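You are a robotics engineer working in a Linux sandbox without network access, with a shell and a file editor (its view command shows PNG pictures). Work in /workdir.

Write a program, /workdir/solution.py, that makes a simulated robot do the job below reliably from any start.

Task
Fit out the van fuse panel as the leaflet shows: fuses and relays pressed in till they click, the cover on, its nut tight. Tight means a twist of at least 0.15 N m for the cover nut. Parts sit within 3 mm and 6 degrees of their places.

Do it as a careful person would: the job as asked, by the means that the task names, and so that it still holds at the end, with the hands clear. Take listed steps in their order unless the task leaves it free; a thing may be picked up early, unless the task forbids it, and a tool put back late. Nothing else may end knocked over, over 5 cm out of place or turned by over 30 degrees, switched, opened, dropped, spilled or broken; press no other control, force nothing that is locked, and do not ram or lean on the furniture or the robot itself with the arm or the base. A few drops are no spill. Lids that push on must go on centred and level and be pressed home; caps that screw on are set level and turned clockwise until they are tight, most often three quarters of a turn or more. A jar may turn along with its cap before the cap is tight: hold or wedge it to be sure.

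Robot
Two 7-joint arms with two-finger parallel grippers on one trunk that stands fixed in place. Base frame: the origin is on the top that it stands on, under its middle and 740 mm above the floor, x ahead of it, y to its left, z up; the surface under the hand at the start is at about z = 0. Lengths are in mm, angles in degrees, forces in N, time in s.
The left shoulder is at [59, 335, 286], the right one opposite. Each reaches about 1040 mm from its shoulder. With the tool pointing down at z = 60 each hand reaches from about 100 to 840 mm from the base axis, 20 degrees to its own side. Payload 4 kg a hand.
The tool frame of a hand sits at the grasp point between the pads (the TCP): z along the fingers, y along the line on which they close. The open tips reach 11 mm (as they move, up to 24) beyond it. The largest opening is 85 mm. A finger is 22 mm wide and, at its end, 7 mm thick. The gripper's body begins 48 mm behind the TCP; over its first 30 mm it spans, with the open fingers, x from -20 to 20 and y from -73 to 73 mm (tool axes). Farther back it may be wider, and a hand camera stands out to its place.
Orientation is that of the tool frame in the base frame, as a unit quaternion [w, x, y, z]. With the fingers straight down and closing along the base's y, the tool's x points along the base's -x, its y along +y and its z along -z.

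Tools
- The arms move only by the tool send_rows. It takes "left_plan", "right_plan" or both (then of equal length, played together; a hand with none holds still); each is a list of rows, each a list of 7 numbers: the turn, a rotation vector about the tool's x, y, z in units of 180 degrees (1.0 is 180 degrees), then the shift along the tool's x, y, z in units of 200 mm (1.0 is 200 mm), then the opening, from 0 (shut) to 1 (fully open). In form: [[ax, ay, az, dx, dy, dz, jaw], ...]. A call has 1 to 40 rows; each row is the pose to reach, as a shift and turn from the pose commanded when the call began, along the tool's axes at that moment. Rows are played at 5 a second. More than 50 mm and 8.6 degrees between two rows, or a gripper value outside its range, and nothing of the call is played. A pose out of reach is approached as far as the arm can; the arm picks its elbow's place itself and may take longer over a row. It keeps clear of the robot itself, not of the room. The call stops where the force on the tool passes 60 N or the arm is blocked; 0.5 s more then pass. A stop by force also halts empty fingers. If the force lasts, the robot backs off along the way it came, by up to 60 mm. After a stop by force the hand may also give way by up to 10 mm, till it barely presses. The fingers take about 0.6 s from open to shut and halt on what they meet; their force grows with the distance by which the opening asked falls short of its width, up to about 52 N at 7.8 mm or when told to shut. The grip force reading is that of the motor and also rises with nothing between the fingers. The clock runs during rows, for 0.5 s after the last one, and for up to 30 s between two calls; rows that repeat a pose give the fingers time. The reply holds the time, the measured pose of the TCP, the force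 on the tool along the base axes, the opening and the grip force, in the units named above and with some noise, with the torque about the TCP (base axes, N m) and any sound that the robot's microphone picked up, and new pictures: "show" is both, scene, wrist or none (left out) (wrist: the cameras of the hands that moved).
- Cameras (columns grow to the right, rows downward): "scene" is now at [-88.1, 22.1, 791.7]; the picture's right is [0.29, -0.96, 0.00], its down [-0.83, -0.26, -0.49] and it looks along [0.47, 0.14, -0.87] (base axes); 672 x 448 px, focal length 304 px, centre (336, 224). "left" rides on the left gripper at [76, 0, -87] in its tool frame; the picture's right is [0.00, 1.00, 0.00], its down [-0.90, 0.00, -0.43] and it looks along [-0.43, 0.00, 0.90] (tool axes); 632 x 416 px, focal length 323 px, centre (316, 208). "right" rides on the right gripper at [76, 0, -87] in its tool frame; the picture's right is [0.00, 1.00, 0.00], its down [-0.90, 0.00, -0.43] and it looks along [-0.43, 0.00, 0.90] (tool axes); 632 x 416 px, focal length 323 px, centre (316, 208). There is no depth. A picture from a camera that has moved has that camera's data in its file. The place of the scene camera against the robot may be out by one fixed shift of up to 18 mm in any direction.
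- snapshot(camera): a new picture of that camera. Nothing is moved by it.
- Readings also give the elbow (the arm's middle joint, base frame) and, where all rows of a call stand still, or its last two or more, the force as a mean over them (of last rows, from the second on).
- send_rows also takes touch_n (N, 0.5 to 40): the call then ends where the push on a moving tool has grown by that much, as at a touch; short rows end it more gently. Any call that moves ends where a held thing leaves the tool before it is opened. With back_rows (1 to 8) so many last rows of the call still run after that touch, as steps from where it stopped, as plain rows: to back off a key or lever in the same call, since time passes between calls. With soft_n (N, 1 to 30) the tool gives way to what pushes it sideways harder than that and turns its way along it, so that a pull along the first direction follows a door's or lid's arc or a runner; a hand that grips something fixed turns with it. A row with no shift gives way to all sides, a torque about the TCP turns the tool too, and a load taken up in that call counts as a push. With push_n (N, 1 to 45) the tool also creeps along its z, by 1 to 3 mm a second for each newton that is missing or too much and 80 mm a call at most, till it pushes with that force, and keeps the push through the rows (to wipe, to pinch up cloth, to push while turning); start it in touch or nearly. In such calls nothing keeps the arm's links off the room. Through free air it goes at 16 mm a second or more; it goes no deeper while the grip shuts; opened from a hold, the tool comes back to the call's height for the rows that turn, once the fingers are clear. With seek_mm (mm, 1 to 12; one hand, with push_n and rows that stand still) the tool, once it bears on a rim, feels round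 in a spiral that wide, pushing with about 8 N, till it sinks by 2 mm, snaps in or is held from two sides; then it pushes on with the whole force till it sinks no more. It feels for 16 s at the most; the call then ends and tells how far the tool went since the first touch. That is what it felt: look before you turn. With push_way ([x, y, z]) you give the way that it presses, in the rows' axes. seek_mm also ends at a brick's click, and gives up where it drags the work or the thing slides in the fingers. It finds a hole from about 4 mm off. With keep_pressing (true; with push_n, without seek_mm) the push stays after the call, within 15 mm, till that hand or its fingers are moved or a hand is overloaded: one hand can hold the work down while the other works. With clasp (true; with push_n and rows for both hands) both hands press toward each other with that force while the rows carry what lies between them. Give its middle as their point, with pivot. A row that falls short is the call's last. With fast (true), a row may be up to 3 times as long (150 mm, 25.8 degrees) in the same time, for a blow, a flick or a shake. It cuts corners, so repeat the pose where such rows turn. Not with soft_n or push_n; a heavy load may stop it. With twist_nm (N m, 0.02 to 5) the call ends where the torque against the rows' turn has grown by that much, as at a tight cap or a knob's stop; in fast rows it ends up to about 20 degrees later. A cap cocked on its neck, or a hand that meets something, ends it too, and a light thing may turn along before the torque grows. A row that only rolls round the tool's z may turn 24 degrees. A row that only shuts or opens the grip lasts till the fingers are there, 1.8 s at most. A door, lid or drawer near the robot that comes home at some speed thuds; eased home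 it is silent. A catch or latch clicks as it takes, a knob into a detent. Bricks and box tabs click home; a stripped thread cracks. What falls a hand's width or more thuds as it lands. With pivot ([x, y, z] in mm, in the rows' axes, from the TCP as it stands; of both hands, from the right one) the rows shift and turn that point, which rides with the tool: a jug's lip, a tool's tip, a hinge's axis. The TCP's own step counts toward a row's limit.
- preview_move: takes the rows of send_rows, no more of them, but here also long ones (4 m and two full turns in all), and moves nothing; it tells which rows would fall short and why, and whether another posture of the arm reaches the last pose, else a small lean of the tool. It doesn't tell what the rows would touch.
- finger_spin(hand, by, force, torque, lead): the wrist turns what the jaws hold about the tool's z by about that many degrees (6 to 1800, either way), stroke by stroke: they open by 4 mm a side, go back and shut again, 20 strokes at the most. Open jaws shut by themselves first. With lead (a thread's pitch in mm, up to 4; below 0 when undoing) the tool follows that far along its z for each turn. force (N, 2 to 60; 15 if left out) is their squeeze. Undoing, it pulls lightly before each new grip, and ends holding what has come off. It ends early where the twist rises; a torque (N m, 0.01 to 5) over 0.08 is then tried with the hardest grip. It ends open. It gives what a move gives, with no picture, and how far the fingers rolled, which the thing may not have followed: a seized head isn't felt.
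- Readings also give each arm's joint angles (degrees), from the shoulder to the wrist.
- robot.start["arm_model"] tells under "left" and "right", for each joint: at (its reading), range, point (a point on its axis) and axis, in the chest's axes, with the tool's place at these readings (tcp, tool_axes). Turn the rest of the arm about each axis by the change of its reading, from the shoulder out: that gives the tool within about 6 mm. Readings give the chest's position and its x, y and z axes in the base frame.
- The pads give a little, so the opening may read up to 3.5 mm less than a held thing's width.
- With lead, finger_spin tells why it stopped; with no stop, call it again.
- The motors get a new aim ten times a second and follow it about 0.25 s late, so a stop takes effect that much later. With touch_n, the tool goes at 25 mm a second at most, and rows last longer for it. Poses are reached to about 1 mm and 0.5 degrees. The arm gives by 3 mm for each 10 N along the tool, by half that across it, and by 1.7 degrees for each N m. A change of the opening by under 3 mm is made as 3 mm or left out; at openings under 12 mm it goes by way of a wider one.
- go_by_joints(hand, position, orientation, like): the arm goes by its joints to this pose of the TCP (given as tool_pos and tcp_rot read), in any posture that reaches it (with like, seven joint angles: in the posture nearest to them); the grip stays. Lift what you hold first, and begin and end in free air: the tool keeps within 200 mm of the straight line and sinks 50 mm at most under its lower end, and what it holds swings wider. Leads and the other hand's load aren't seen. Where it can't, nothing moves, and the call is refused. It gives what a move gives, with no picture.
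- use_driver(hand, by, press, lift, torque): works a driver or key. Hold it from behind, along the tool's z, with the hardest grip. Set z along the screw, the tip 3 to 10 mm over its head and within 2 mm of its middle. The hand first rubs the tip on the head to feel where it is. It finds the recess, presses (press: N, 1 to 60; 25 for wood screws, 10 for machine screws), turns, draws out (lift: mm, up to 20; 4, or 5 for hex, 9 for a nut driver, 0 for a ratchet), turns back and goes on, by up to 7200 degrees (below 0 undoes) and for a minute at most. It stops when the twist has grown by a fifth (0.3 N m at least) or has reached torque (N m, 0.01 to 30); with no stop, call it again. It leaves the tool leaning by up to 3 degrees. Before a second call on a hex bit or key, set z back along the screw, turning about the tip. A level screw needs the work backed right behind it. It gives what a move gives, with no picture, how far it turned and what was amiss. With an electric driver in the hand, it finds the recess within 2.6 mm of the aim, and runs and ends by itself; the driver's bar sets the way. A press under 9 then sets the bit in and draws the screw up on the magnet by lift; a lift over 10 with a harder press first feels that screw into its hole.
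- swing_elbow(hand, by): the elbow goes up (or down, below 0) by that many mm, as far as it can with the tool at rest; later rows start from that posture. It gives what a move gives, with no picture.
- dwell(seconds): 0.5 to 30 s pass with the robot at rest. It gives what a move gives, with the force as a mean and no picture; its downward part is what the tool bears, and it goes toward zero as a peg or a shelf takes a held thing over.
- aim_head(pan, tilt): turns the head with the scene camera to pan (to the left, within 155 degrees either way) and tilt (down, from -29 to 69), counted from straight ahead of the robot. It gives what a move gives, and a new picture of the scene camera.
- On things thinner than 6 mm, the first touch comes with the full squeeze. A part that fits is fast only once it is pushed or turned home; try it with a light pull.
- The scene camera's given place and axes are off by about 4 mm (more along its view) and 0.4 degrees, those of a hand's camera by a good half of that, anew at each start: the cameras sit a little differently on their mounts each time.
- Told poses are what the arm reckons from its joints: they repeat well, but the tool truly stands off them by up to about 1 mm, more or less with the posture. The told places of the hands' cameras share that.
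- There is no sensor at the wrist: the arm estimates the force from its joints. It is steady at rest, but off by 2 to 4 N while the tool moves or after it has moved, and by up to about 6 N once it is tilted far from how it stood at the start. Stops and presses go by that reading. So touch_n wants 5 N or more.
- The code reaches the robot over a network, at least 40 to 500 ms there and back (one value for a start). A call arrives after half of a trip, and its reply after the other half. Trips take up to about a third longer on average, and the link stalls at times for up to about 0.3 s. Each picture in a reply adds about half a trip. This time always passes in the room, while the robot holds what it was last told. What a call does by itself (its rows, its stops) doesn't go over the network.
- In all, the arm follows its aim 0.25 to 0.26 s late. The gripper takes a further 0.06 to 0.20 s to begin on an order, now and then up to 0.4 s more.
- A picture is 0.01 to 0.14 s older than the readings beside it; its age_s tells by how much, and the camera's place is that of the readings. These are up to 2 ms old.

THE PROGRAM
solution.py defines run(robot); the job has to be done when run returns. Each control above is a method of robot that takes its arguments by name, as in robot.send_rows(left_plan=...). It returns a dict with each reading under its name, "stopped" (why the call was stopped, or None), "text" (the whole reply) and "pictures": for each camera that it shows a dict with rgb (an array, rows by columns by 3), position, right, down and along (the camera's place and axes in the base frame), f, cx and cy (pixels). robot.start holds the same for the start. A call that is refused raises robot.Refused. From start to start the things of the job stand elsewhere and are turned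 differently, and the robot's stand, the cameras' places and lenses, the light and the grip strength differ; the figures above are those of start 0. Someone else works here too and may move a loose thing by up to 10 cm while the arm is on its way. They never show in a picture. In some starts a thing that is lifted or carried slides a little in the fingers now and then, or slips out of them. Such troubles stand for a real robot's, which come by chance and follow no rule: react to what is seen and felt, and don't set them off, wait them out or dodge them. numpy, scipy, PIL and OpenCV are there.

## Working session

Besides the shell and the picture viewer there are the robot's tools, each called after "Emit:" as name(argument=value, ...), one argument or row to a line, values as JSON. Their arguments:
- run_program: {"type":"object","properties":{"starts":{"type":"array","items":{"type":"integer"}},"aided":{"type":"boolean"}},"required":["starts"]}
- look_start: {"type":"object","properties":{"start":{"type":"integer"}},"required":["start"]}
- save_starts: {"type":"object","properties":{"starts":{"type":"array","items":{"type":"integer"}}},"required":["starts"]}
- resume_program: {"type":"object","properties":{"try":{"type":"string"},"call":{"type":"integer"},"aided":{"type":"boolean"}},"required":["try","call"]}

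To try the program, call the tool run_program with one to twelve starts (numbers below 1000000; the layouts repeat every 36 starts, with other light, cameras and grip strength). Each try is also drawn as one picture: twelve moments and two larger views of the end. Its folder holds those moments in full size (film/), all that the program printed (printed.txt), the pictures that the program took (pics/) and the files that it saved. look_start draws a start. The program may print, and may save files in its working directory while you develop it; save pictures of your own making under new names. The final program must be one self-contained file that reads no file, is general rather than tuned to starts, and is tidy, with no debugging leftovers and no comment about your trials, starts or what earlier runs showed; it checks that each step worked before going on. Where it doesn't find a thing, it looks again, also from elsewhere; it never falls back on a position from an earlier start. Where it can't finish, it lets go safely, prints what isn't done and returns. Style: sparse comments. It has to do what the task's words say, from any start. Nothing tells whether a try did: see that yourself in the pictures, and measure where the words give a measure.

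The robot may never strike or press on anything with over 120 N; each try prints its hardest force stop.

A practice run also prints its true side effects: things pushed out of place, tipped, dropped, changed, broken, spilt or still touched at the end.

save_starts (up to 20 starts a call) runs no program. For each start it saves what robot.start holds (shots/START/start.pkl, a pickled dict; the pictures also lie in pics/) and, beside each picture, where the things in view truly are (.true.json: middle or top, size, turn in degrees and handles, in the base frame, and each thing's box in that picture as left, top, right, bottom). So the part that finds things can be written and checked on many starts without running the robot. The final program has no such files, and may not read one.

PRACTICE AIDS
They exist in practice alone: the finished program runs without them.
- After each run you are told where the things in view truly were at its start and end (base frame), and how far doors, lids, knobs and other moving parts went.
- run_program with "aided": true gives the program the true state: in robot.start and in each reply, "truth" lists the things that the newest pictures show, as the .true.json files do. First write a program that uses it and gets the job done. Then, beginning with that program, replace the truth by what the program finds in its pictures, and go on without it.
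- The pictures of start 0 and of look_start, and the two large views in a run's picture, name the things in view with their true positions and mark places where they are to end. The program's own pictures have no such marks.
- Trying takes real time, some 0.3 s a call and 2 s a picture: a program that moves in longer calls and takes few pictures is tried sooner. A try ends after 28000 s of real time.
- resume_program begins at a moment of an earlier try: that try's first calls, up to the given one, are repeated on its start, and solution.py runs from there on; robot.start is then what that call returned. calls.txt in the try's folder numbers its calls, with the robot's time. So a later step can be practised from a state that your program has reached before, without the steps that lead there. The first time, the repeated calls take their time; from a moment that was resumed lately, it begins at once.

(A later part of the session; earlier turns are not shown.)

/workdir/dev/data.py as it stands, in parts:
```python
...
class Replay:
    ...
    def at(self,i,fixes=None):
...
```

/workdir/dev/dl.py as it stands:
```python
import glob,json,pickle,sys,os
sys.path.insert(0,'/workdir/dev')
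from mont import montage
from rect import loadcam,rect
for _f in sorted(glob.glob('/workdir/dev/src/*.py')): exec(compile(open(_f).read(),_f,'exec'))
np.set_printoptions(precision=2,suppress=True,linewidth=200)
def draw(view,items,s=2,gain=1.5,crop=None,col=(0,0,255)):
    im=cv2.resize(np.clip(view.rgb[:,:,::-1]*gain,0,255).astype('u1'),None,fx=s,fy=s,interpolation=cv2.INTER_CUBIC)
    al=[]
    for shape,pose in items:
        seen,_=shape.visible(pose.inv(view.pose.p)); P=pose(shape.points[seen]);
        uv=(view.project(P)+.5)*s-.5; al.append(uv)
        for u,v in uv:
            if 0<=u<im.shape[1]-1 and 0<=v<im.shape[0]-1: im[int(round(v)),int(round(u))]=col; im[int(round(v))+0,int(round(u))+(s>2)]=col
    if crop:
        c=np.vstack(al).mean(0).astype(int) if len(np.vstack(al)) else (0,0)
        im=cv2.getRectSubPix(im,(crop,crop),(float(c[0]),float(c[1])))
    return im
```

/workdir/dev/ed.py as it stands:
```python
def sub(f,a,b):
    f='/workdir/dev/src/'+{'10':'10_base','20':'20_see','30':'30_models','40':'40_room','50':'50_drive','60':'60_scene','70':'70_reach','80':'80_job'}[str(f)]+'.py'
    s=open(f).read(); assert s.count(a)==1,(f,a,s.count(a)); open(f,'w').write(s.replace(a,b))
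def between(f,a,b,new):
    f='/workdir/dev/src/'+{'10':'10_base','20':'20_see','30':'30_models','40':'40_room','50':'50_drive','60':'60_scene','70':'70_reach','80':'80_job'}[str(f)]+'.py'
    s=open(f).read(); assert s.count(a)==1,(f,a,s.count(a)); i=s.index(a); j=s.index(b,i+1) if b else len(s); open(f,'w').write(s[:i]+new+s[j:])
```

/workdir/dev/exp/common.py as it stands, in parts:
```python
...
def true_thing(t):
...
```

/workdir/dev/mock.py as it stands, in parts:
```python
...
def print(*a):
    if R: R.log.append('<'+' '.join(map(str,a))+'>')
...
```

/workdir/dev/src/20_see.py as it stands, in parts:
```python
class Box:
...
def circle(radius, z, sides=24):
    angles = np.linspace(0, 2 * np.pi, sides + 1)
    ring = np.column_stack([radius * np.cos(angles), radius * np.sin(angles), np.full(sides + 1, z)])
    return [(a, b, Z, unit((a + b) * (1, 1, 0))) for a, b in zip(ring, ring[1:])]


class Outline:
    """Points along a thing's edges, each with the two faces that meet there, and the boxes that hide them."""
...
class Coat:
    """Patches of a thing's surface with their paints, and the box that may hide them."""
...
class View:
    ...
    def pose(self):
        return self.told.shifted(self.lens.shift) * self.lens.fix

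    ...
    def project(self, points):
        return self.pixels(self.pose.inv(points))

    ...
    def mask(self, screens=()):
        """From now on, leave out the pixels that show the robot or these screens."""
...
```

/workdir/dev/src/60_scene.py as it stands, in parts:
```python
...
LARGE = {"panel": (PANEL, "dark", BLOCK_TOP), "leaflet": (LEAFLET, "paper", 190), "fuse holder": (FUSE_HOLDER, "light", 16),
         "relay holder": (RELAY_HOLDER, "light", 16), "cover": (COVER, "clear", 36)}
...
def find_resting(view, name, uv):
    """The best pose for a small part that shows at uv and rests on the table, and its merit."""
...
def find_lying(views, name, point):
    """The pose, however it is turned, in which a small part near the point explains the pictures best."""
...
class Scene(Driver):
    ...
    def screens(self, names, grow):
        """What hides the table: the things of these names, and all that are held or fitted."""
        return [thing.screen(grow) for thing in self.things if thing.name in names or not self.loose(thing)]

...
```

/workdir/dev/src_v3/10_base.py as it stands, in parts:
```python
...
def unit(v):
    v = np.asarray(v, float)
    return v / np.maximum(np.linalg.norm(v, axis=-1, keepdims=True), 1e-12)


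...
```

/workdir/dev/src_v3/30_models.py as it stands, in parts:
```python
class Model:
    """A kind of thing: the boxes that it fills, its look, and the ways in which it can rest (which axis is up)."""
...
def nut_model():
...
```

View /workdir/view/a.png

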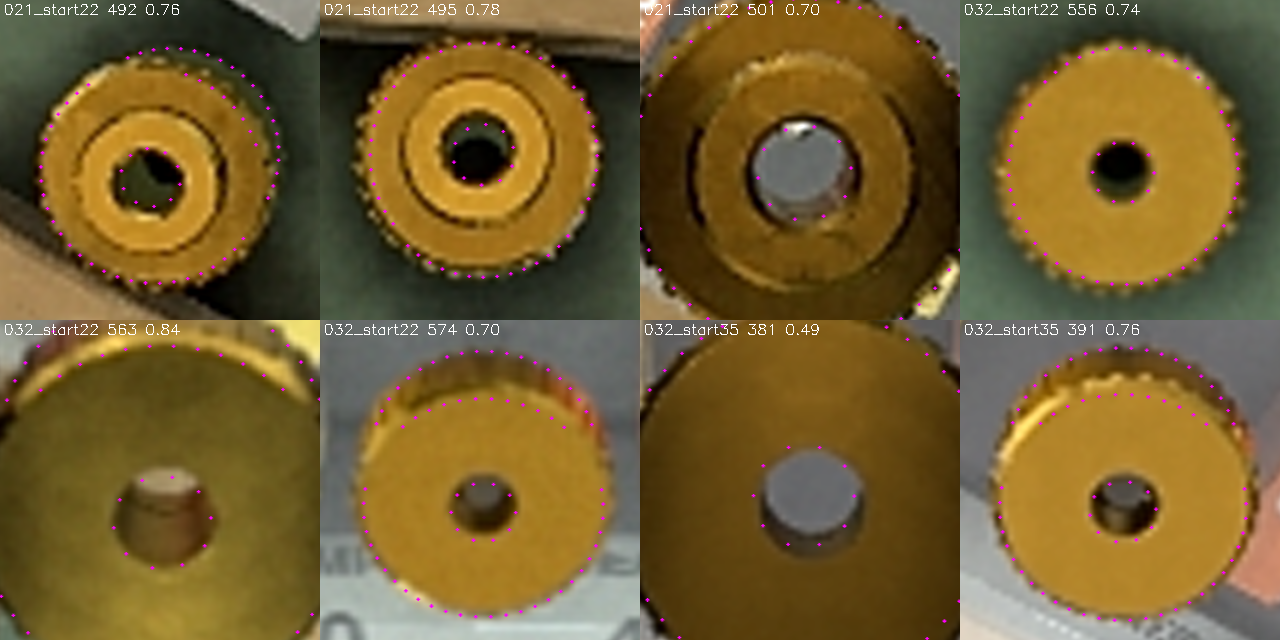

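```bash
cd /workdir/dev; export OMP_NUM_THREADS=1 OPENBLAS_NUM_THREADS=1; cat > e.py <<'EOF'
from ed import *
between(30,"def nut_model():","def leaflet_model",'''def nut_model():
    """A knurled disc with a collar under it."""
    spots, edges = [], []
    for s, face, bore in ((1, 7, 3), (-1, -3, 3.7)):
        edges += [(a, b, s * Z, side) for a, b, _, side in circle(12.15, face - 0.3 * s)]
        edges += [(a, b, s * Z, s * Z) for a, b, _, _ in circle(bore, 7 * s, 10)]
        spots += [(a, s * Z, 25, "own") for a, *_ in circle(10, face, 12) + circle(5.6, 7 * s, 6)]
        spots += [(a, unit(a * (1, 1, 0)), 24, "own") for a, *_ in circle(12.2, 2 + 2.5 * s, 16)]
        spots += [(7 * s * Z, s * Z, 60, "not yellow")]
    edges += [(a, b, -Z, -Z) for a, b, _, _ in circle(7.3, -6.5, 20)]
    slices = [Box((-a, -b, -3), (a, b, 7)) for a, b in ((12.2, 3), (10.6, 7), (7, 10.6), (3, 12.2))]
    model = Model(slices + [Box((-6, -6, -7), (6, 6, 0))], Coat(spots, None, 1.4), Outline(edges, [], 1.5), (Z, X, -Z),
                  range(0, 360, 30))
    model.body = Box((-12.2, -12.2, -7), (12.2, 12.2, 7))
    return model


''')
EOF
python3 e.py; cat > c29.py <<'EOF'
from data import *
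for run,lo,hi in [('032_start31',321,356),('031_start28',328,335),('031_start0',323,324),('021_start22',490,497),('032_start22',555,557),('032_start35',360,378),('031_start7',290,295),('031_start14',481,484),('032_start1',320,330)]:
    R=Replay(run); V=[]; R.at(12)
    for i,r in enumerate(R.rec):
        if lo<=r['n']<=hi and r['arm']:
            v=R.at(i); X_=[x for x in v.truth if x['name']=='cover nut']
            if not X_ or any(a.held for a in R.D.arms): continue
            T=true_thing(X_[0]); v.mask(R.D.screens(LARGE,3))
            t,m=find_resting(v,'nut',v.project(T.pose.p+5*Z))
            print(run,r['n'],X_[0]['tilt'],'->',t.pose.R[2].round(1),(t.pose.p-T.pose.p).round(1),f'fit {t.fit:.2f} sharp {t.sharp:.2f}',t.sure)
            if 'look_at' in r['stack']:
                v.mask(); V.append(v)
                if len(V)==3:
                    t=find_lying(V,'nut',T.pose.p+(3,2,0)); V=[]
                    print('    lying',t.pose.R[2].round(2),(t.pose.p-T.pose.p).round(1),round(t.fit,2))
EOF
python3 c29.py
```

```text
032_start31 325 0 -> [0. 0. 1.] [-0.1 -0.8  0. ] fit 0.92 sharp 1.57 True
032_start31 327 0 -> [0. 0. 1.] [-0.  -0.2  0. ] fit 0.84 sharp 1.67 True
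032_start31 330 0 -> [0. 0. 1.] [ 0.3 -0.5  0. ] fit 0.75 sharp 1.68 True
032_start31 333 0 -> [0. 0. 1.] [-0.5  0.2  0. ] fit 0.72 sharp 1.67 True
    lying [-0.07 -0.07  1.  ] [-0.1 -0.   0.8] 0.84
032_start31 336 0 -> [0. 0. 1.] [-0.6 -0.4  0. ] fit 0.74 sharp 1.52 True
032_start31 344 0 -> [0. 0. 1.] [-1.4  0.3  0. ] fit 0.70 sharp 0.99 True
032_start31 349 0 -> [0. 0. 1.] [-0.9  0.4  0. ] fit 0.87 sharp 1.69 True
032_start31 352 0 -> [0. 0. 1.] [-0.5  1.8  0. ] fit 0.84 sharp 1.73 True
032_start31 356 0 -> [0. 0. 1.] [-0.9 -0.6  0. ] fit 0.69 sharp 0.89 True
    lying [-0.18 -0.1   0.98] [-1.   1.4  2.7] 0.72
031_start28 329 0 -> [0. 0. 1.] [-0.3  0.2  0. ] fit 0.65 sharp 1.60 False
031_start28 331 0 -> [0. 0. 1.] [-0.5  0.3  0. ] fit 0.82 sharp 1.69 True
031_start28 333 0 -> [0. 0. 1.] [0.6 0.2 0. ] fit 0.77 sharp 1.70 True
031_start28 335 0 -> [0. 0. 1.] [-1.   0.4  0. ] fit 0.68 sharp 1.69 True
    lying [0.19 0.06 0.98] [-1.   0.6  0.1] 0.65
031_start0 324 0 -> [0. 0. 1.] [-0.5  1.   0. ] fit 0.89 sharp 1.62 True
021_start22 492 180 -> [0. 0. 1.] [0.8 1.  0. ] fit 0.88 sharp 0.98 True
021_start22 495 180 -> [0. 0. 1.] [0.3 0.1 0. ] fit 0.82 sharp 1.06 True
032_start22 556 0 -> [0. 0. 1.] [-0.3  0.6  0. ] fit 0.97 sharp 1.58 True
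032_start35 372 0 -> [0. 0. 1.] [-0.2 -0.8  0. ] fit 0.90 sharp 1.61 True
031_start7 293 0 -> [0. 0. 1.] [-0.7 -1.   0. ] fit 0.69 sharp 1.59 True
031_start14 483 0 -> [0. 0. 1.] [0.1 0.4 0. ] fit 0.93 sharp 1.61 True
032_start1 325 0 -> [0. 0. 1.] [ 1.  -0.7  0. ] fit 0.79 sharp 1.36 True
032_start1 327 0 -> [0. 0. 1.] [ 1.  -1.2  0. ] fit 0.96 sharp 1.77 True
032_start1 329 0 -> [0. 0. 1.] [ 1.1 -0.9  0. ] fit 0.81 sharp 1.33 True
```

```bash
cd /workdir/dev; wc -l src/*.py; cat src/10_base.py src/20_see.py
```

```text
   166 src/10_base.py
   340 src/20_see.py
   158 src/30_models.py
   187 src/40_room.py
   140 src/50_drive.py
   318 src/60_scene.py
   208 src/70_reach.py
   444 src/80_job.py
  1961 total
import collections
import contextlib
import functools
import itertools
import re

import cv2
import numpy as np
from scipy import ndimage
from scipy.spatial.distance import cdist
from scipy.spatial.transform import Rotation

X, Y, Z = np.eye(3)
HANDS = ("left", "right")


def turn(axis, degrees):
    return Rotation.from_rotvec(unit(axis) * np.radians(degrees)).as_matrix()


def unit(v):
    v = np.asarray(v, float)
    return v / np.maximum(np.linalg.norm(v, axis=-1, keepdims=True), 1e-12)


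def norm(v):
    return np.linalg.norm(v, axis=-1)


class Pose:
    """A rigid frame. `a * b` chains two frames, `a(points)` maps points out of a."""

    def __init__(self, p=(0, 0, 0), R=np.eye(3)):
        self.p, self.R = np.array(p, float), np.array(R, float)

    def __mul__(self, other):
        return Pose(self(other.p), self.R @ other.R)

    def __call__(self, points):
        return np.asarray(points, float) @ self.R.T + self.p

    @property
    def inv(self):
        return Pose(-self.R.T @ self.p, self.R.T)

    @property
    def rotvec(self):
        return Rotation.from_matrix(self.R).as_rotvec()

    def shifted(self, by):
        return Pose(self.p + by, self.R)

    def back(self, by):
        return self.shifted(-by * self.R[:, 2])

    def nudged(self, step):
        """Shift by step[:3] and turn by step[3:] about the frame's own origin, in outer axes."""
        return Pose(self.p + step[:3], Rotation.from_rotvec(step[3:]).as_matrix() @ self.R)

    def apart(self, other):
        return norm(self.p - other.p), np.degrees(norm((self.inv * other).rotvec))


def frame(p, z, y):
    z = unit(z)
    x = unit(np.cross(y, z))
    return Pose(p, np.column_stack([x, np.cross(z, x), z]))


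def flat(x, y, yaw, z=0.0):
    return Pose((x, y, z), turn(Z, yaw))


def yaw_of(v):
    return np.degrees(np.arctan2(v[1], v[0]))


def grid(*axes):
    return np.stack(np.meshgrid(*axes, indexing="ij"), -1).reshape(-1, len(axes))


class Chain:
    """Kinematics of one arm, for many postures at once."""

    def __init__(self, start, hand):
        model = start["arm_model"][hand]
        chest = Pose(start["chest position"], np.transpose(start["chest axes"]))
        self.limits = np.array(model["range"], float)
        self.points, self.axes = chest(model["point"]), unit(np.array(model["axis"]) @ chest.R.T)
        tool = chest * Pose(model["tcp"], Rotation.from_matrix(np.transpose(model["tool_axes"])).as_matrix())
        R, t = self.links(-np.array([model["at"]]))
        self.home = Pose(t[0, 6], R[0, 6]) * tool
        self.points = np.einsum("kij,kj->ki", R[0], self.points) + t[0]
        self.axes = np.einsum("kij,kj->ki", R[0], self.axes)

    def links(self, Q):
        K = np.cross(np.eye(3), self.axes[:, None])
        a = np.radians(Q)[..., None, None]
        R = np.eye(3) + np.sin(a) * K + (1 - np.cos(a)) * (K @ K)
        t = self.points - np.einsum("nkij,kj->nki", R, self.points)
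        for k in range(1, 7):
            t[:, k] = np.einsum("nij,nj->ni", R[:, k - 1], t[:, k]) + t[:, k - 1]
            R[:, k] = R[:, k - 1] @ R[:, k]
        return R, t

    def tools(self, Q):
        R, t = self.links(Q)
        return R[:, 6] @ self.home.p + t[:, 6], R[:, 6] @ self.home.R

    def tool(self, q):
        p, R = self.tools(np.array([q], float))
        return Pose(p[0], R[0])

    def settle(self, Q, p, rot, steps=5):
        """The nearest postures that put the tool at p, rot, and which of them get there within the limits."""
        Q = np.array(Q, float)
        for step in range(steps + 1):
            R, t = self.links(Q)
            tcp = R[:, 6] @ self.home.p + t[:, 6]
            off = rot @ (R[:, 6] @ self.home.R).transpose(0, 2, 1)
            error = np.hstack([p - tcp, 200 * Rotation.from_matrix(off).as_rotvec()])
            if step == steps:
                break
            axes = np.einsum("nkij,kj->nki", R, self.axes)
            arms = tcp[:, None] - np.einsum("nkij,kj->nki", R, self.points) - t
            J = np.concatenate([np.cross(axes, arms), 200 * axes], 2)
            move = np.degrees(J @ np.linalg.solve(J.transpose(0, 2, 1) @ J + 20 * np.eye(6), error[..., None]))[..., 0]
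            Q += move * np.minimum(1, 25 / np.maximum(np.abs(move).max(1, keepdims=True), 1e-9))
        return Q, (norm(error) < 0.5) & (self.slack(Q) > 0)

    def slack(self, Q):
        return np.minimum(Q - self.limits[:, 0], self.limits[:, 1] - Q).min(-1) - 3

    def postures(self, poses, swivels=np.arange(-88, 89, 22)):
        """Joint angles that reach the poses, and the index of the pose that each one reaches."""
        p, rot = np.array([a.p for a in poses]), np.array([a.R for a in poses])
        shoulder, elbow, wrist = self.points[[1, 3, 5]]
        upper, fore = elbow[2] - shoulder[2], wrist[2] - elbow[2]
        reach = p - (self.home.p[2] - wrist[2]) * rot[:, :, 2] - shoulder
        near = np.flatnonzero((norm(reach) > 235) & (norm(reach) < upper + fore - 8))
        if not len(near):
            return np.zeros((0, 7)), near
        index, swivel, flip, twist = grid(near, swivels, (1, -1), (1, -1)).T
        way, span = unit(reach[index]), norm(reach[index])[:, None]
        side = unit(np.cross(Z, way))
        swivel = np.radians(swivel)[:, None]
        out = np.cos(swivel) * np.cross(way, side) + np.sin(swivel) * side
        along = (upper ** 2 - fore ** 2 + span ** 2) / (2 * span)
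        up = unit(along * way + np.sqrt(upper ** 2 - along ** 2) * out)
        on = unit(span * way - upper * up)
        hinge = unit(np.cross(up, on))
        first = np.stack([np.cross(hinge, up), hinge, up], -1)
        second = np.stack([np.cross(hinge, on), hinge, on], -1)
        last = second.transpose(0, 2, 1) @ rot[index] @ self.home.R.T

        def euler(M, sign):
            return [np.arctan2(sign * M[:, 1, 2], sign * M[:, 0, 2]), sign * np.arccos(np.clip(M[:, 2, 2], -1, 1)),
                    np.arctan2(sign * M[:, 2, 1], -sign * M[:, 2, 0])]

        Q = np.degrees(np.column_stack(euler(first, flip) + [np.arccos((up * on).sum(1))] + euler(last, twist)))
        Q *= np.sign(self.axes.sum(1))
        keep = self.slack(Q) > -4
        if not keep.any():
            return Q[keep], index[keep]
        Q, good = self.settle(Q[keep], p[index[keep]], rot[index[keep]], 3)
        return Q[good], index[keep][good]


class Box:
    def __init__(self, low, high):
        low, high = np.array(low, float), np.array(high, float)
        self.middle, self.half = (low + high) / 2, np.abs(high - low) / 2

    def corners(self, grow=0.0):
        return self.middle + (self.half + grow) * grid((-1, 1), (-1, 1), (-1, 1))

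    def skin(self, step):
        points = grid(*[np.linspace(-1, 1, int(np.ceil(2 * h / step)) + 1) for h in self.half])
        return self.middle + self.half * points[np.abs(points).max(1) == 1]

    def edges(self):
        for k, s, t in itertools.product(range(3), (-1, 1), (-1, 1)):
            a, b, c = np.roll(np.eye(3), -k, 0)
            middle = self.middle + self.half * (s * b + t * c)
            yield middle - self.half * a, middle + self.half * a, s * b, t * c

    def spots(self, paint, step, normals=(X, Y, Z, -X, -Y, -Z)):
        """Patches of the faces: middle, normal, area and paint."""
        for normal in normals:
            counts = np.where(normal, 1, np.maximum(1, np.round(2 * self.half / step))).astype(int)
            area = np.prod(np.where(normal, 1, 2 * self.half / counts))
            for cell in grid(*[(2 * np.arange(n) + 1) / n - 1 for n in counts]):
                yield self.middle + self.half * (cell + normal), normal, area, paint

    def blocks(self, eye, points, grow=0.0):
        """Whether the box cuts the lines from the eye to the points."""
        enter, leave = 0.0, 1.0
        for k in range(3):
            way = points[..., k] - eye[..., k]
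            way = np.where(np.abs(way) < 1e-9, 1e-9, way)
            middle, half = (self.middle[k] - eye[..., k]) / way, (self.half[k] + grow) / np.abs(way)
            enter, leave = np.maximum(enter, middle - half), np.minimum(leave, middle + half)
        return enter < leave


def rectangle(x0, x1, y0, y1, z):
    ring = np.array([(x0, y0, z), (x1, y0, z), (x1, y1, z), (x0, y1, z)], float)
    return [(a, b, Z, Z) for a, b in zip(ring, np.roll(ring, -1, 0))]


def circle(radius, z, sides=24):
    angles = np.linspace(0, 2 * np.pi, sides + 1)
    ring = np.column_stack([radius * np.cos(angles), radius * np.sin(angles), np.full(sides + 1, z)])
    return [(a, b, Z, unit((a + b) * (1, 1, 0))) for a, b in zip(ring, ring[1:])]


class Outline:
    """Points along a thing's edges, each with the two faces that meet there, and the boxes that hide them."""

    def __init__(self, edges, solids, step):
        self.solids = solids
        rows = []
        for a, b, one, other in edges:
            count = max(1, int(norm(b - a) / step))
            for s in (np.arange(count) + 0.5) / count:
                rows.append((a + s * (b - a), unit(b - a), one, other))
        self.points, self.along, self.one, self.other = np.array(rows, float).transpose(1, 0, 2)

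    def visible(self, eye):
        """Which points the eye sees, and which of all lie on the silhouette."""
        sight = unit(eye - self.points)
        one, other = (sight * self.one).sum(1), (sight * self.other).sum(1)
        rim = np.minimum(one, other) < 0.02
        seen = (np.maximum(one, other) > 0.02) & (rim | (np.minimum(one, other) > 0.2))
        for solid in self.solids:
            seen &= ~solid.blocks(eye, self.points + 0.3 * sight, -0.05)
        return seen, rim


class Coat:
    """Patches of a thing's surface with their paints, and the box that may hide them."""

    def __init__(self, spots, core, blur):
        points, normals, areas, paints = zip(*spots)
        self.points, self.normals, self.areas = np.array(points), np.array(normals), np.array(areas)
        self.paints = {paint: np.flatnonzero(np.array(paints) == paint) for paint in sorted(set(paints))}
        self.own = np.array([not paint.startswith("not ") for paint in paints])
        self.core, self.blur = core, blur


# Colours are taken relative to the table's. Hue range and least saturation of the strong ones:
TABLE_TINT = np.array([0.83, 1, 0.82], np.float32)
HUES = {"red": (-14, 13, 0.33), "orange": (13, 32, 0.48), "yellow": (33, 60, 0.53), "green": (102, 150, 0.33),
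        "blue": (198, 240, 0.33), "tan": (20, 48, 0.25)}


def ramp(value, zero, width):
    return np.clip((value - zero) / width, -1, 1)


def band(value, low, high, width):
    return np.minimum(ramp(value, low, width), ramp(value, high, -width))


class Lens:
    """What is learnt of a camera: the corrections to its told pose, and how the table looks in it."""

    def __init__(self):
        self.shift, self.fix, self.table = np.zeros(3), Pose(), 80 * TABLE_TINT


class View:
    """One picture. `screens` are posed boxes, `balls` spheres, that show the robot itself."""

    def __init__(self, picture, lens):
        self.rgb = np.asarray(picture["rgb"], np.float32)
        axes = np.column_stack([picture["right"], picture["down"], picture["along"]])
        self.told = Pose(picture["position"], Rotation.from_matrix(axes).as_matrix())
        self.lens, self.screens, self.balls = lens, [], np.zeros((0, 4))
        self.f, self.centre = picture["f"], np.array([picture["cx"], picture["cy"]]) - 0.5
        self.size = np.array(self.rgb.shape[1::-1])
        self.tone = cv2.GaussianBlur(np.sqrt(self.rgb + 8), (0, 0), 0.7)
        smooth = cv2.blur(self.rgb, (5, 5)) + 2
        red, blue = np.log(smooth[..., 0] / smooth[..., 1]), np.log(smooth[..., 2] / smooth[..., 1])
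        plain = (red > -0.4) & (red < -0.08) & (blue > -0.38) & (blue < -0.04) & (smooth[..., 1] > 35)
        plain = ndimage.minimum_filter(plain, 9)
        if plain.mean() > 0.02:
            lens.table = np.median(self.rgb[plain], 0)
        self.colour = cv2.GaussianBlur(self.rgb, (0, 0), 0.6) / lens.table * TABLE_TINT + 0.02
        self.mask()

    @property
    def pose(self):
        return self.told.shifted(self.lens.shift) * self.lens.fix

    def pixels(self, local):
        return self.centre + self.f * local[..., :2] / np.maximum(local[..., 2:], 1)

    def project(self, points):
        return self.pixels(self.pose.inv(points))

    def scale(self, points):
        """Pixels per mm."""
        return self.f / norm(points - self.pose.p)

    def inside(self, uv, border=3):
        return ((uv > border) & (uv < self.size - 1 - border)).all(-1)

    def on_plane(self, uv, z):
        uv = (np.asarray(uv, float) - self.centre) / self.f
        way = np.concatenate([uv, np.ones_like(uv[..., :1])], -1) @ self.pose.R.T
        return self.pose.p + way * (z - self.pose.p[2]) / np.minimum(way[..., 2:], -1e-3)

    def mask(self, screens=()):
        """From now on, leave out the pixels that show the robot or these screens."""
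        screens = self.screens + list(screens)
        hulls = [pose(box.corners())[:, None] + grow * BALL for pose, boxes, grow in screens for box in boxes]
        hulls += [ball[:3] + ball[3] * BALL for ball in self.balls]
        self.open, self.maps, camera = np.ones(self.rgb.shape[:2], np.uint8), {}, self.pose.inv
        for hull in hulls:
            local = camera(np.maximum(hull.reshape(-1, 3), (-np.inf, -np.inf, 0)))
            if local[:, 2].max() > 20:
                local[:, 2] = np.maximum(local[:, 2], 20)
                cv2.fillConvexPoly(self.open, cv2.convexHull(np.round(self.pixels(local)).astype(np.int32)), 0)

    def sees(self, points):
        local = self.pose.inv(points)
        uv = self.pixels(local)
        return (local[..., 2] > 30) & self.inside(uv) & (sample(self.open, uv) > 0)

    def clarity(self, model, pose):
        """Pixels per mm on a thing, less for what is hidden of it."""
        return self.scale(pose.p) * self.sees(pose(model.coat.points[model.coat.own])).mean() ** 2

    def paint(self, name, blur=0.0):
        """For each pixel, from -1 to 1, whether it has that paint; 0 where nothing can be told."""
        blur = 0 if blur < 0.6 else round(2 * np.log2(blur)) / 2 + 1
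        if (name, blur) not in self.maps:
            self.maps[name, blur] = cv2.GaussianBlur(self.paint(name), (0, 0), 2 ** (blur - 1)) if blur \
                else (self.likeness(name) * self.open).astype(np.float32)
        return self.maps[name, blur]

    def likeness(self, name):
        if name.startswith("not "):
            return -np.maximum(self.likeness(name[4:]), 0)
        hue, saturation, bright = cv2.split(cv2.cvtColor(self.colour, cv2.COLOR_RGB2HSV))
        if name in HUES:
            low, high, least = HUES[name]
            least *= 0.8 if self.told.p[2] > 600 else 1  # from afar, small things blur into the table
            hued = band((hue + 60) % 360 - 60, low, high, 3)
            return np.minimum.reduce([hued, ramp(saturation, least, 0.07), ramp(bright, 0.25, 0.1)])
        red, blue = np.log(self.colour[..., 0] / self.colour[..., 1]), np.log(self.colour[..., 2] / self.colour[..., 1])
        grey = np.minimum(band(red, -0.09, 0.15, 0.04), band(blue, -0.25, 0.25, 0.06))
        if name == "grey":
            return np.minimum(grey, np.clip(bright - 0.3, 0.15, 1))
        if name == "paper":
            return np.minimum.reduce([band(red, -0.08, 0.2, 0.04), band(blue, -0.45, 0.1, 0.06), np.clip(bright - 0.2, 0, 1)])
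        if name == "light":
            return np.minimum(grey, ramp(bright, 0.95, 0.2))
        if name == "dark":
            return np.minimum(ramp(red, -0.1, 0.04), ramp(bright, 0.95, -0.15))
        table = np.minimum.reduce([band(red, -0.32, -0.1, 0.04), band(blue, -0.36, -0.06, 0.04), ramp(bright, 0.4, 0.1)])
        if name == "table":
            return table
        # Clear plastic looks paler and bluer than the table round it.
        haze = cv2.GaussianBlur(blue + 0.5 * np.log(bright), (0, 0), 1)
        size = tuple(self.size // 8)
        weight = cv2.resize(((table > 0) & (self.open > 0)).astype(np.float32), size, interpolation=cv2.INTER_AREA) > 0.99
        level, small = 0.0, cv2.resize(haze, size, interpolation=cv2.INTER_AREA)
        keep = weight
        for _ in range(3):
            level = cv2.GaussianBlur(small * keep, (0, 0), 7) / (cv2.GaussianBlur(np.float32(keep), (0, 0), 7) + 1e-9)
            keep = weight & (small < level + 0.04)
        hazy = ramp(haze - cv2.resize(level, tuple(self.size)), 0.055, 0.04)
        if name == "bare":
            return np.minimum(table, -hazy)
        return np.minimum.reduce([hazy, band(red, -0.32, -0.02, 0.03), ramp(blue, 0.2, -0.05)])

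    def agreement(self, coat, colour, p, R):
        """For each pose, how many pixels speak for the coat there less those against it, and how many it covers."""
        camera = self.pose
        p, R = (p - camera.p) @ camera.R, camera.R.T @ R
        eye = -np.einsum("nji,nj->ni", R, p)[:, None]
        local = coat.points @ R.transpose(0, 2, 1) + p[:, None]
        facing = np.maximum(((eye - coat.points) * coat.normals).sum(2), 0)
        weight = coat.areas * facing / norm(local) * np.minimum(self.f / norm(local), 3 / coat.blur) ** 2 * (local[..., 2] > 30)
        if coat.core is not None:
            weight *= ~coat.core.blocks(eye, coat.points, -0.2)
        uv = self.pixels(local)
        blur = coat.blur * self.f / np.median(norm(p))
        votes = sum((weight[:, index] * sample(self.paint(colour if paint == "own" else paint, blur), uv[:, index])).sum(1)
                    for paint, index in coat.paints.items())
        return votes, (weight * sample(self.open, uv)) @ coat.own

    def creases(self):
        """How near each pixel is to an edge; eight maps, one below the other, for the ways in which it may run."""
        gx, gy = (cv2.Sobel(self.tone, cv2.CV_32F, k, 1 - k) / 8 for k in (1, 0))
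        steepest, maps = np.sqrt((gx ** 2 + gy ** 2).sum(2)), []
        for angle in np.arange(8) * np.pi / 8:
            across = np.array([-np.sin(angle), np.cos(angle)], np.float32)
            slope = norm(gx * across[0] + gy * across[1])
            beside = [cv2.warpAffine(slope, np.c_[np.eye(2), s * across], tuple(self.size)) for s in (-1, 1)]
            crest = (slope >= np.maximum(*beside)) * (slope > 0.85 * steepest) * np.clip((slope - 0.06) / 0.2, 0, 1)
            crest = crest.astype(np.float32)
            maps.append(np.maximum.reduce([cv2.dilate(crest, np.ones((k, k))) * (1.2 - 0.2 * k) for k in (1, 3, 5)]))
        return np.vstack(maps)

    def trace(self, outline, pose, shifts):
        """For each shift of the pose, the share of the outline near edges; those that the shifts move count most."""
        seen = outline.visible(pose.inv(self.pose.p))[0]
        points = pose(outline.points[seen])
        along = unit(self.project(points + outline.along[seen] @ pose.R.T) - self.project(points))
        way = np.round(np.arctan2(along[:, 1], along[:, 0]) * 8 / np.pi) % 8
        uv = self.project(points + shifts[:, None])
        weight = (uv * along[:, ::-1] * (1, -1)).sum(2).std(0) + 0.1
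        shown = self.inside(uv) * sample(self.open, uv)
        weight *= shown.any(0)
        return np.where(shown, sample(self.creases, uv + np.outer(way, (0, self.size[1]))), 0.2) @ weight / max(weight.sum(), 1)

    def match(self, outline, local, reach):
        """Seek the outline's edges in the picture, across themselves; `local` is its pose in the camera's frame."""
        seen, rim = outline.visible(local.inv.p)
        uv = self.pixels(local(outline.points))
        index = np.flatnonzero(seen & self.inside(uv, reach + 2) & (sample(self.open, uv) > 0))
        uv = uv[index]
        along = unit(self.pixels(local(outline.points[index] + 0.1 * outline.along[index])) - uv)
        across = along[:, ::-1] * (1, -1)
        steps = np.arange(-reach - 1, reach + 1.01, 0.5)
        lines = uv[:, None] + steps[:, None] * across[:, None]
        profile = sum(sample(self.tone, lines + s * along[:, None]) for s in (-1, 0, 1)) / 3
        slope = norm(profile[:, 2:] - profile[:, :-2])
        before, here, after = slope[:, :-2], slope[:, 1:-1], slope[:, 2:]
        merit = np.sqrt(here) * (here >= before) * (here >= after) * np.exp(-0.7 * (steps[2:-2] / reach) ** 2)
        best = np.arange(len(index)), merit.argmax(1)
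        a, b, c = before[best], here[best], after[best]
        offset = steps[2:-2][best[1]] + 0.25 * np.clip((c - a) / np.maximum(2 * b - a - c, 1e-6), -1, 1)
        weight = np.clip((b - 0.08) / 0.4, 0, 1) * (merit[best] > 0) * np.where(rim[index], 1, 0.6)
        return index, across, (uv * across).sum(1) + offset, weight


BALL = 1.06 * unit(np.delete(grid(*[(-1, 0, 1)] * 3), 13, 0))


def sample(image, uv):
    spots = np.clip(uv.reshape(-1, 2), -9, 9999).astype(np.float32)
    count = len(spots)
    spots = np.vstack([spots, np.zeros((512 - count % 512, 2), np.float32)]).reshape(-1, 512, 2)
    values = cv2.remap(image, spots, None, cv2.INTER_LINEAR)
    return values.reshape(-1, *image.shape[2:])[:count].reshape(uv.shape[:-1] + image.shape[2:])


def align(sights, place, spread, reaches=(6, 4, 3, 2, 2)):
    """Move outlines onto the edges in pictures.

    sights: (outline, view) pairs. place(x) gives their poses in the cameras' frames; x starts at zero and is
    expected within `spread`. Returns x and the share of the edge points that were found in place.
    """
    spread = np.asarray(spread, float)
    x, share = np.zeros(len(spread)), 0.0
    for reach in reaches:
        found = [view.match(outline, local, reach) for (outline, view), local in zip(sights, place(x))]
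        weight = np.concatenate([m[3] for m in found])
        if len(weight) < 8:
            return x, 0.0

        def misfit(x):
            return np.concatenate([(view.pixels(local(outline.points[m[0]])) * m[1]).sum(1) - m[2]
                                   for (outline, view), local, m in zip(sights, place(x), found)])

        error = misfit(x)
        J = np.column_stack([(misfit(x + d) - error) * 1e3 for d in np.diag(spread) / 1e3])
        step = np.zeros(len(x))
        for scale in reach * np.array([0.6, 0.4, 0.3, 0.25]):
            w = weight / (1 + ((error + J @ step) / scale) ** 2) ** 2
            step = -np.linalg.solve((J.T * w) @ J + np.eye(len(x)), (J.T * w) @ error + x / spread)
        x = x + step * spread
        share = np.mean(np.minimum(2 * weight, 1) * (np.abs(error + J @ step) < 1))
    return x, share


def freedoms(shifts, turns, mm, degrees):
    """The ways in which a pose may vary, each with its usual size."""
    return np.array([np.r_[mm * np.array(v), 0, 0, 0] for v in shifts]
                    + [np.r_[0, 0, 0, np.radians(degrees) * np.array(v)] for v in turns])


def climb(views, coat, colour, pose, ways, rounds=7):
    """The pose nearby where the coat agrees best with the pictures, its votes, and the area that it covers."""
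    rng = np.random.default_rng(0)
    for k in range(rounds):
        steps = rng.normal(size=(14 * len(ways), len(ways))) @ ways * 0.65 ** k
        steps[0] = 0
        p, R = pose.p + steps[:, :3], Rotation.from_rotvec(steps[:, 3:]).as_matrix() @ pose.R
        votes, area = np.sum([view.agreement(coat, colour, p, R) for view in views], 0)
        best = votes.argmax()
        pose = Pose(p[best], R[best])
    return pose, votes[best], area[best]


def snap(views, outline, pose, ways, reaches=(4, 3, 2, 2)):
    """The pose nearby where the outline lies on the pictures' edges, and the share of it that does."""
    cameras = [view.pose.inv for view in views]
    x, share = align([(outline, view) for view in views], lambda x: [c * pose.nudged(x @ ways) for c in cameras],
                     np.ones(len(ways)), reaches)
    return pose.nudged(x @ ways), share
```

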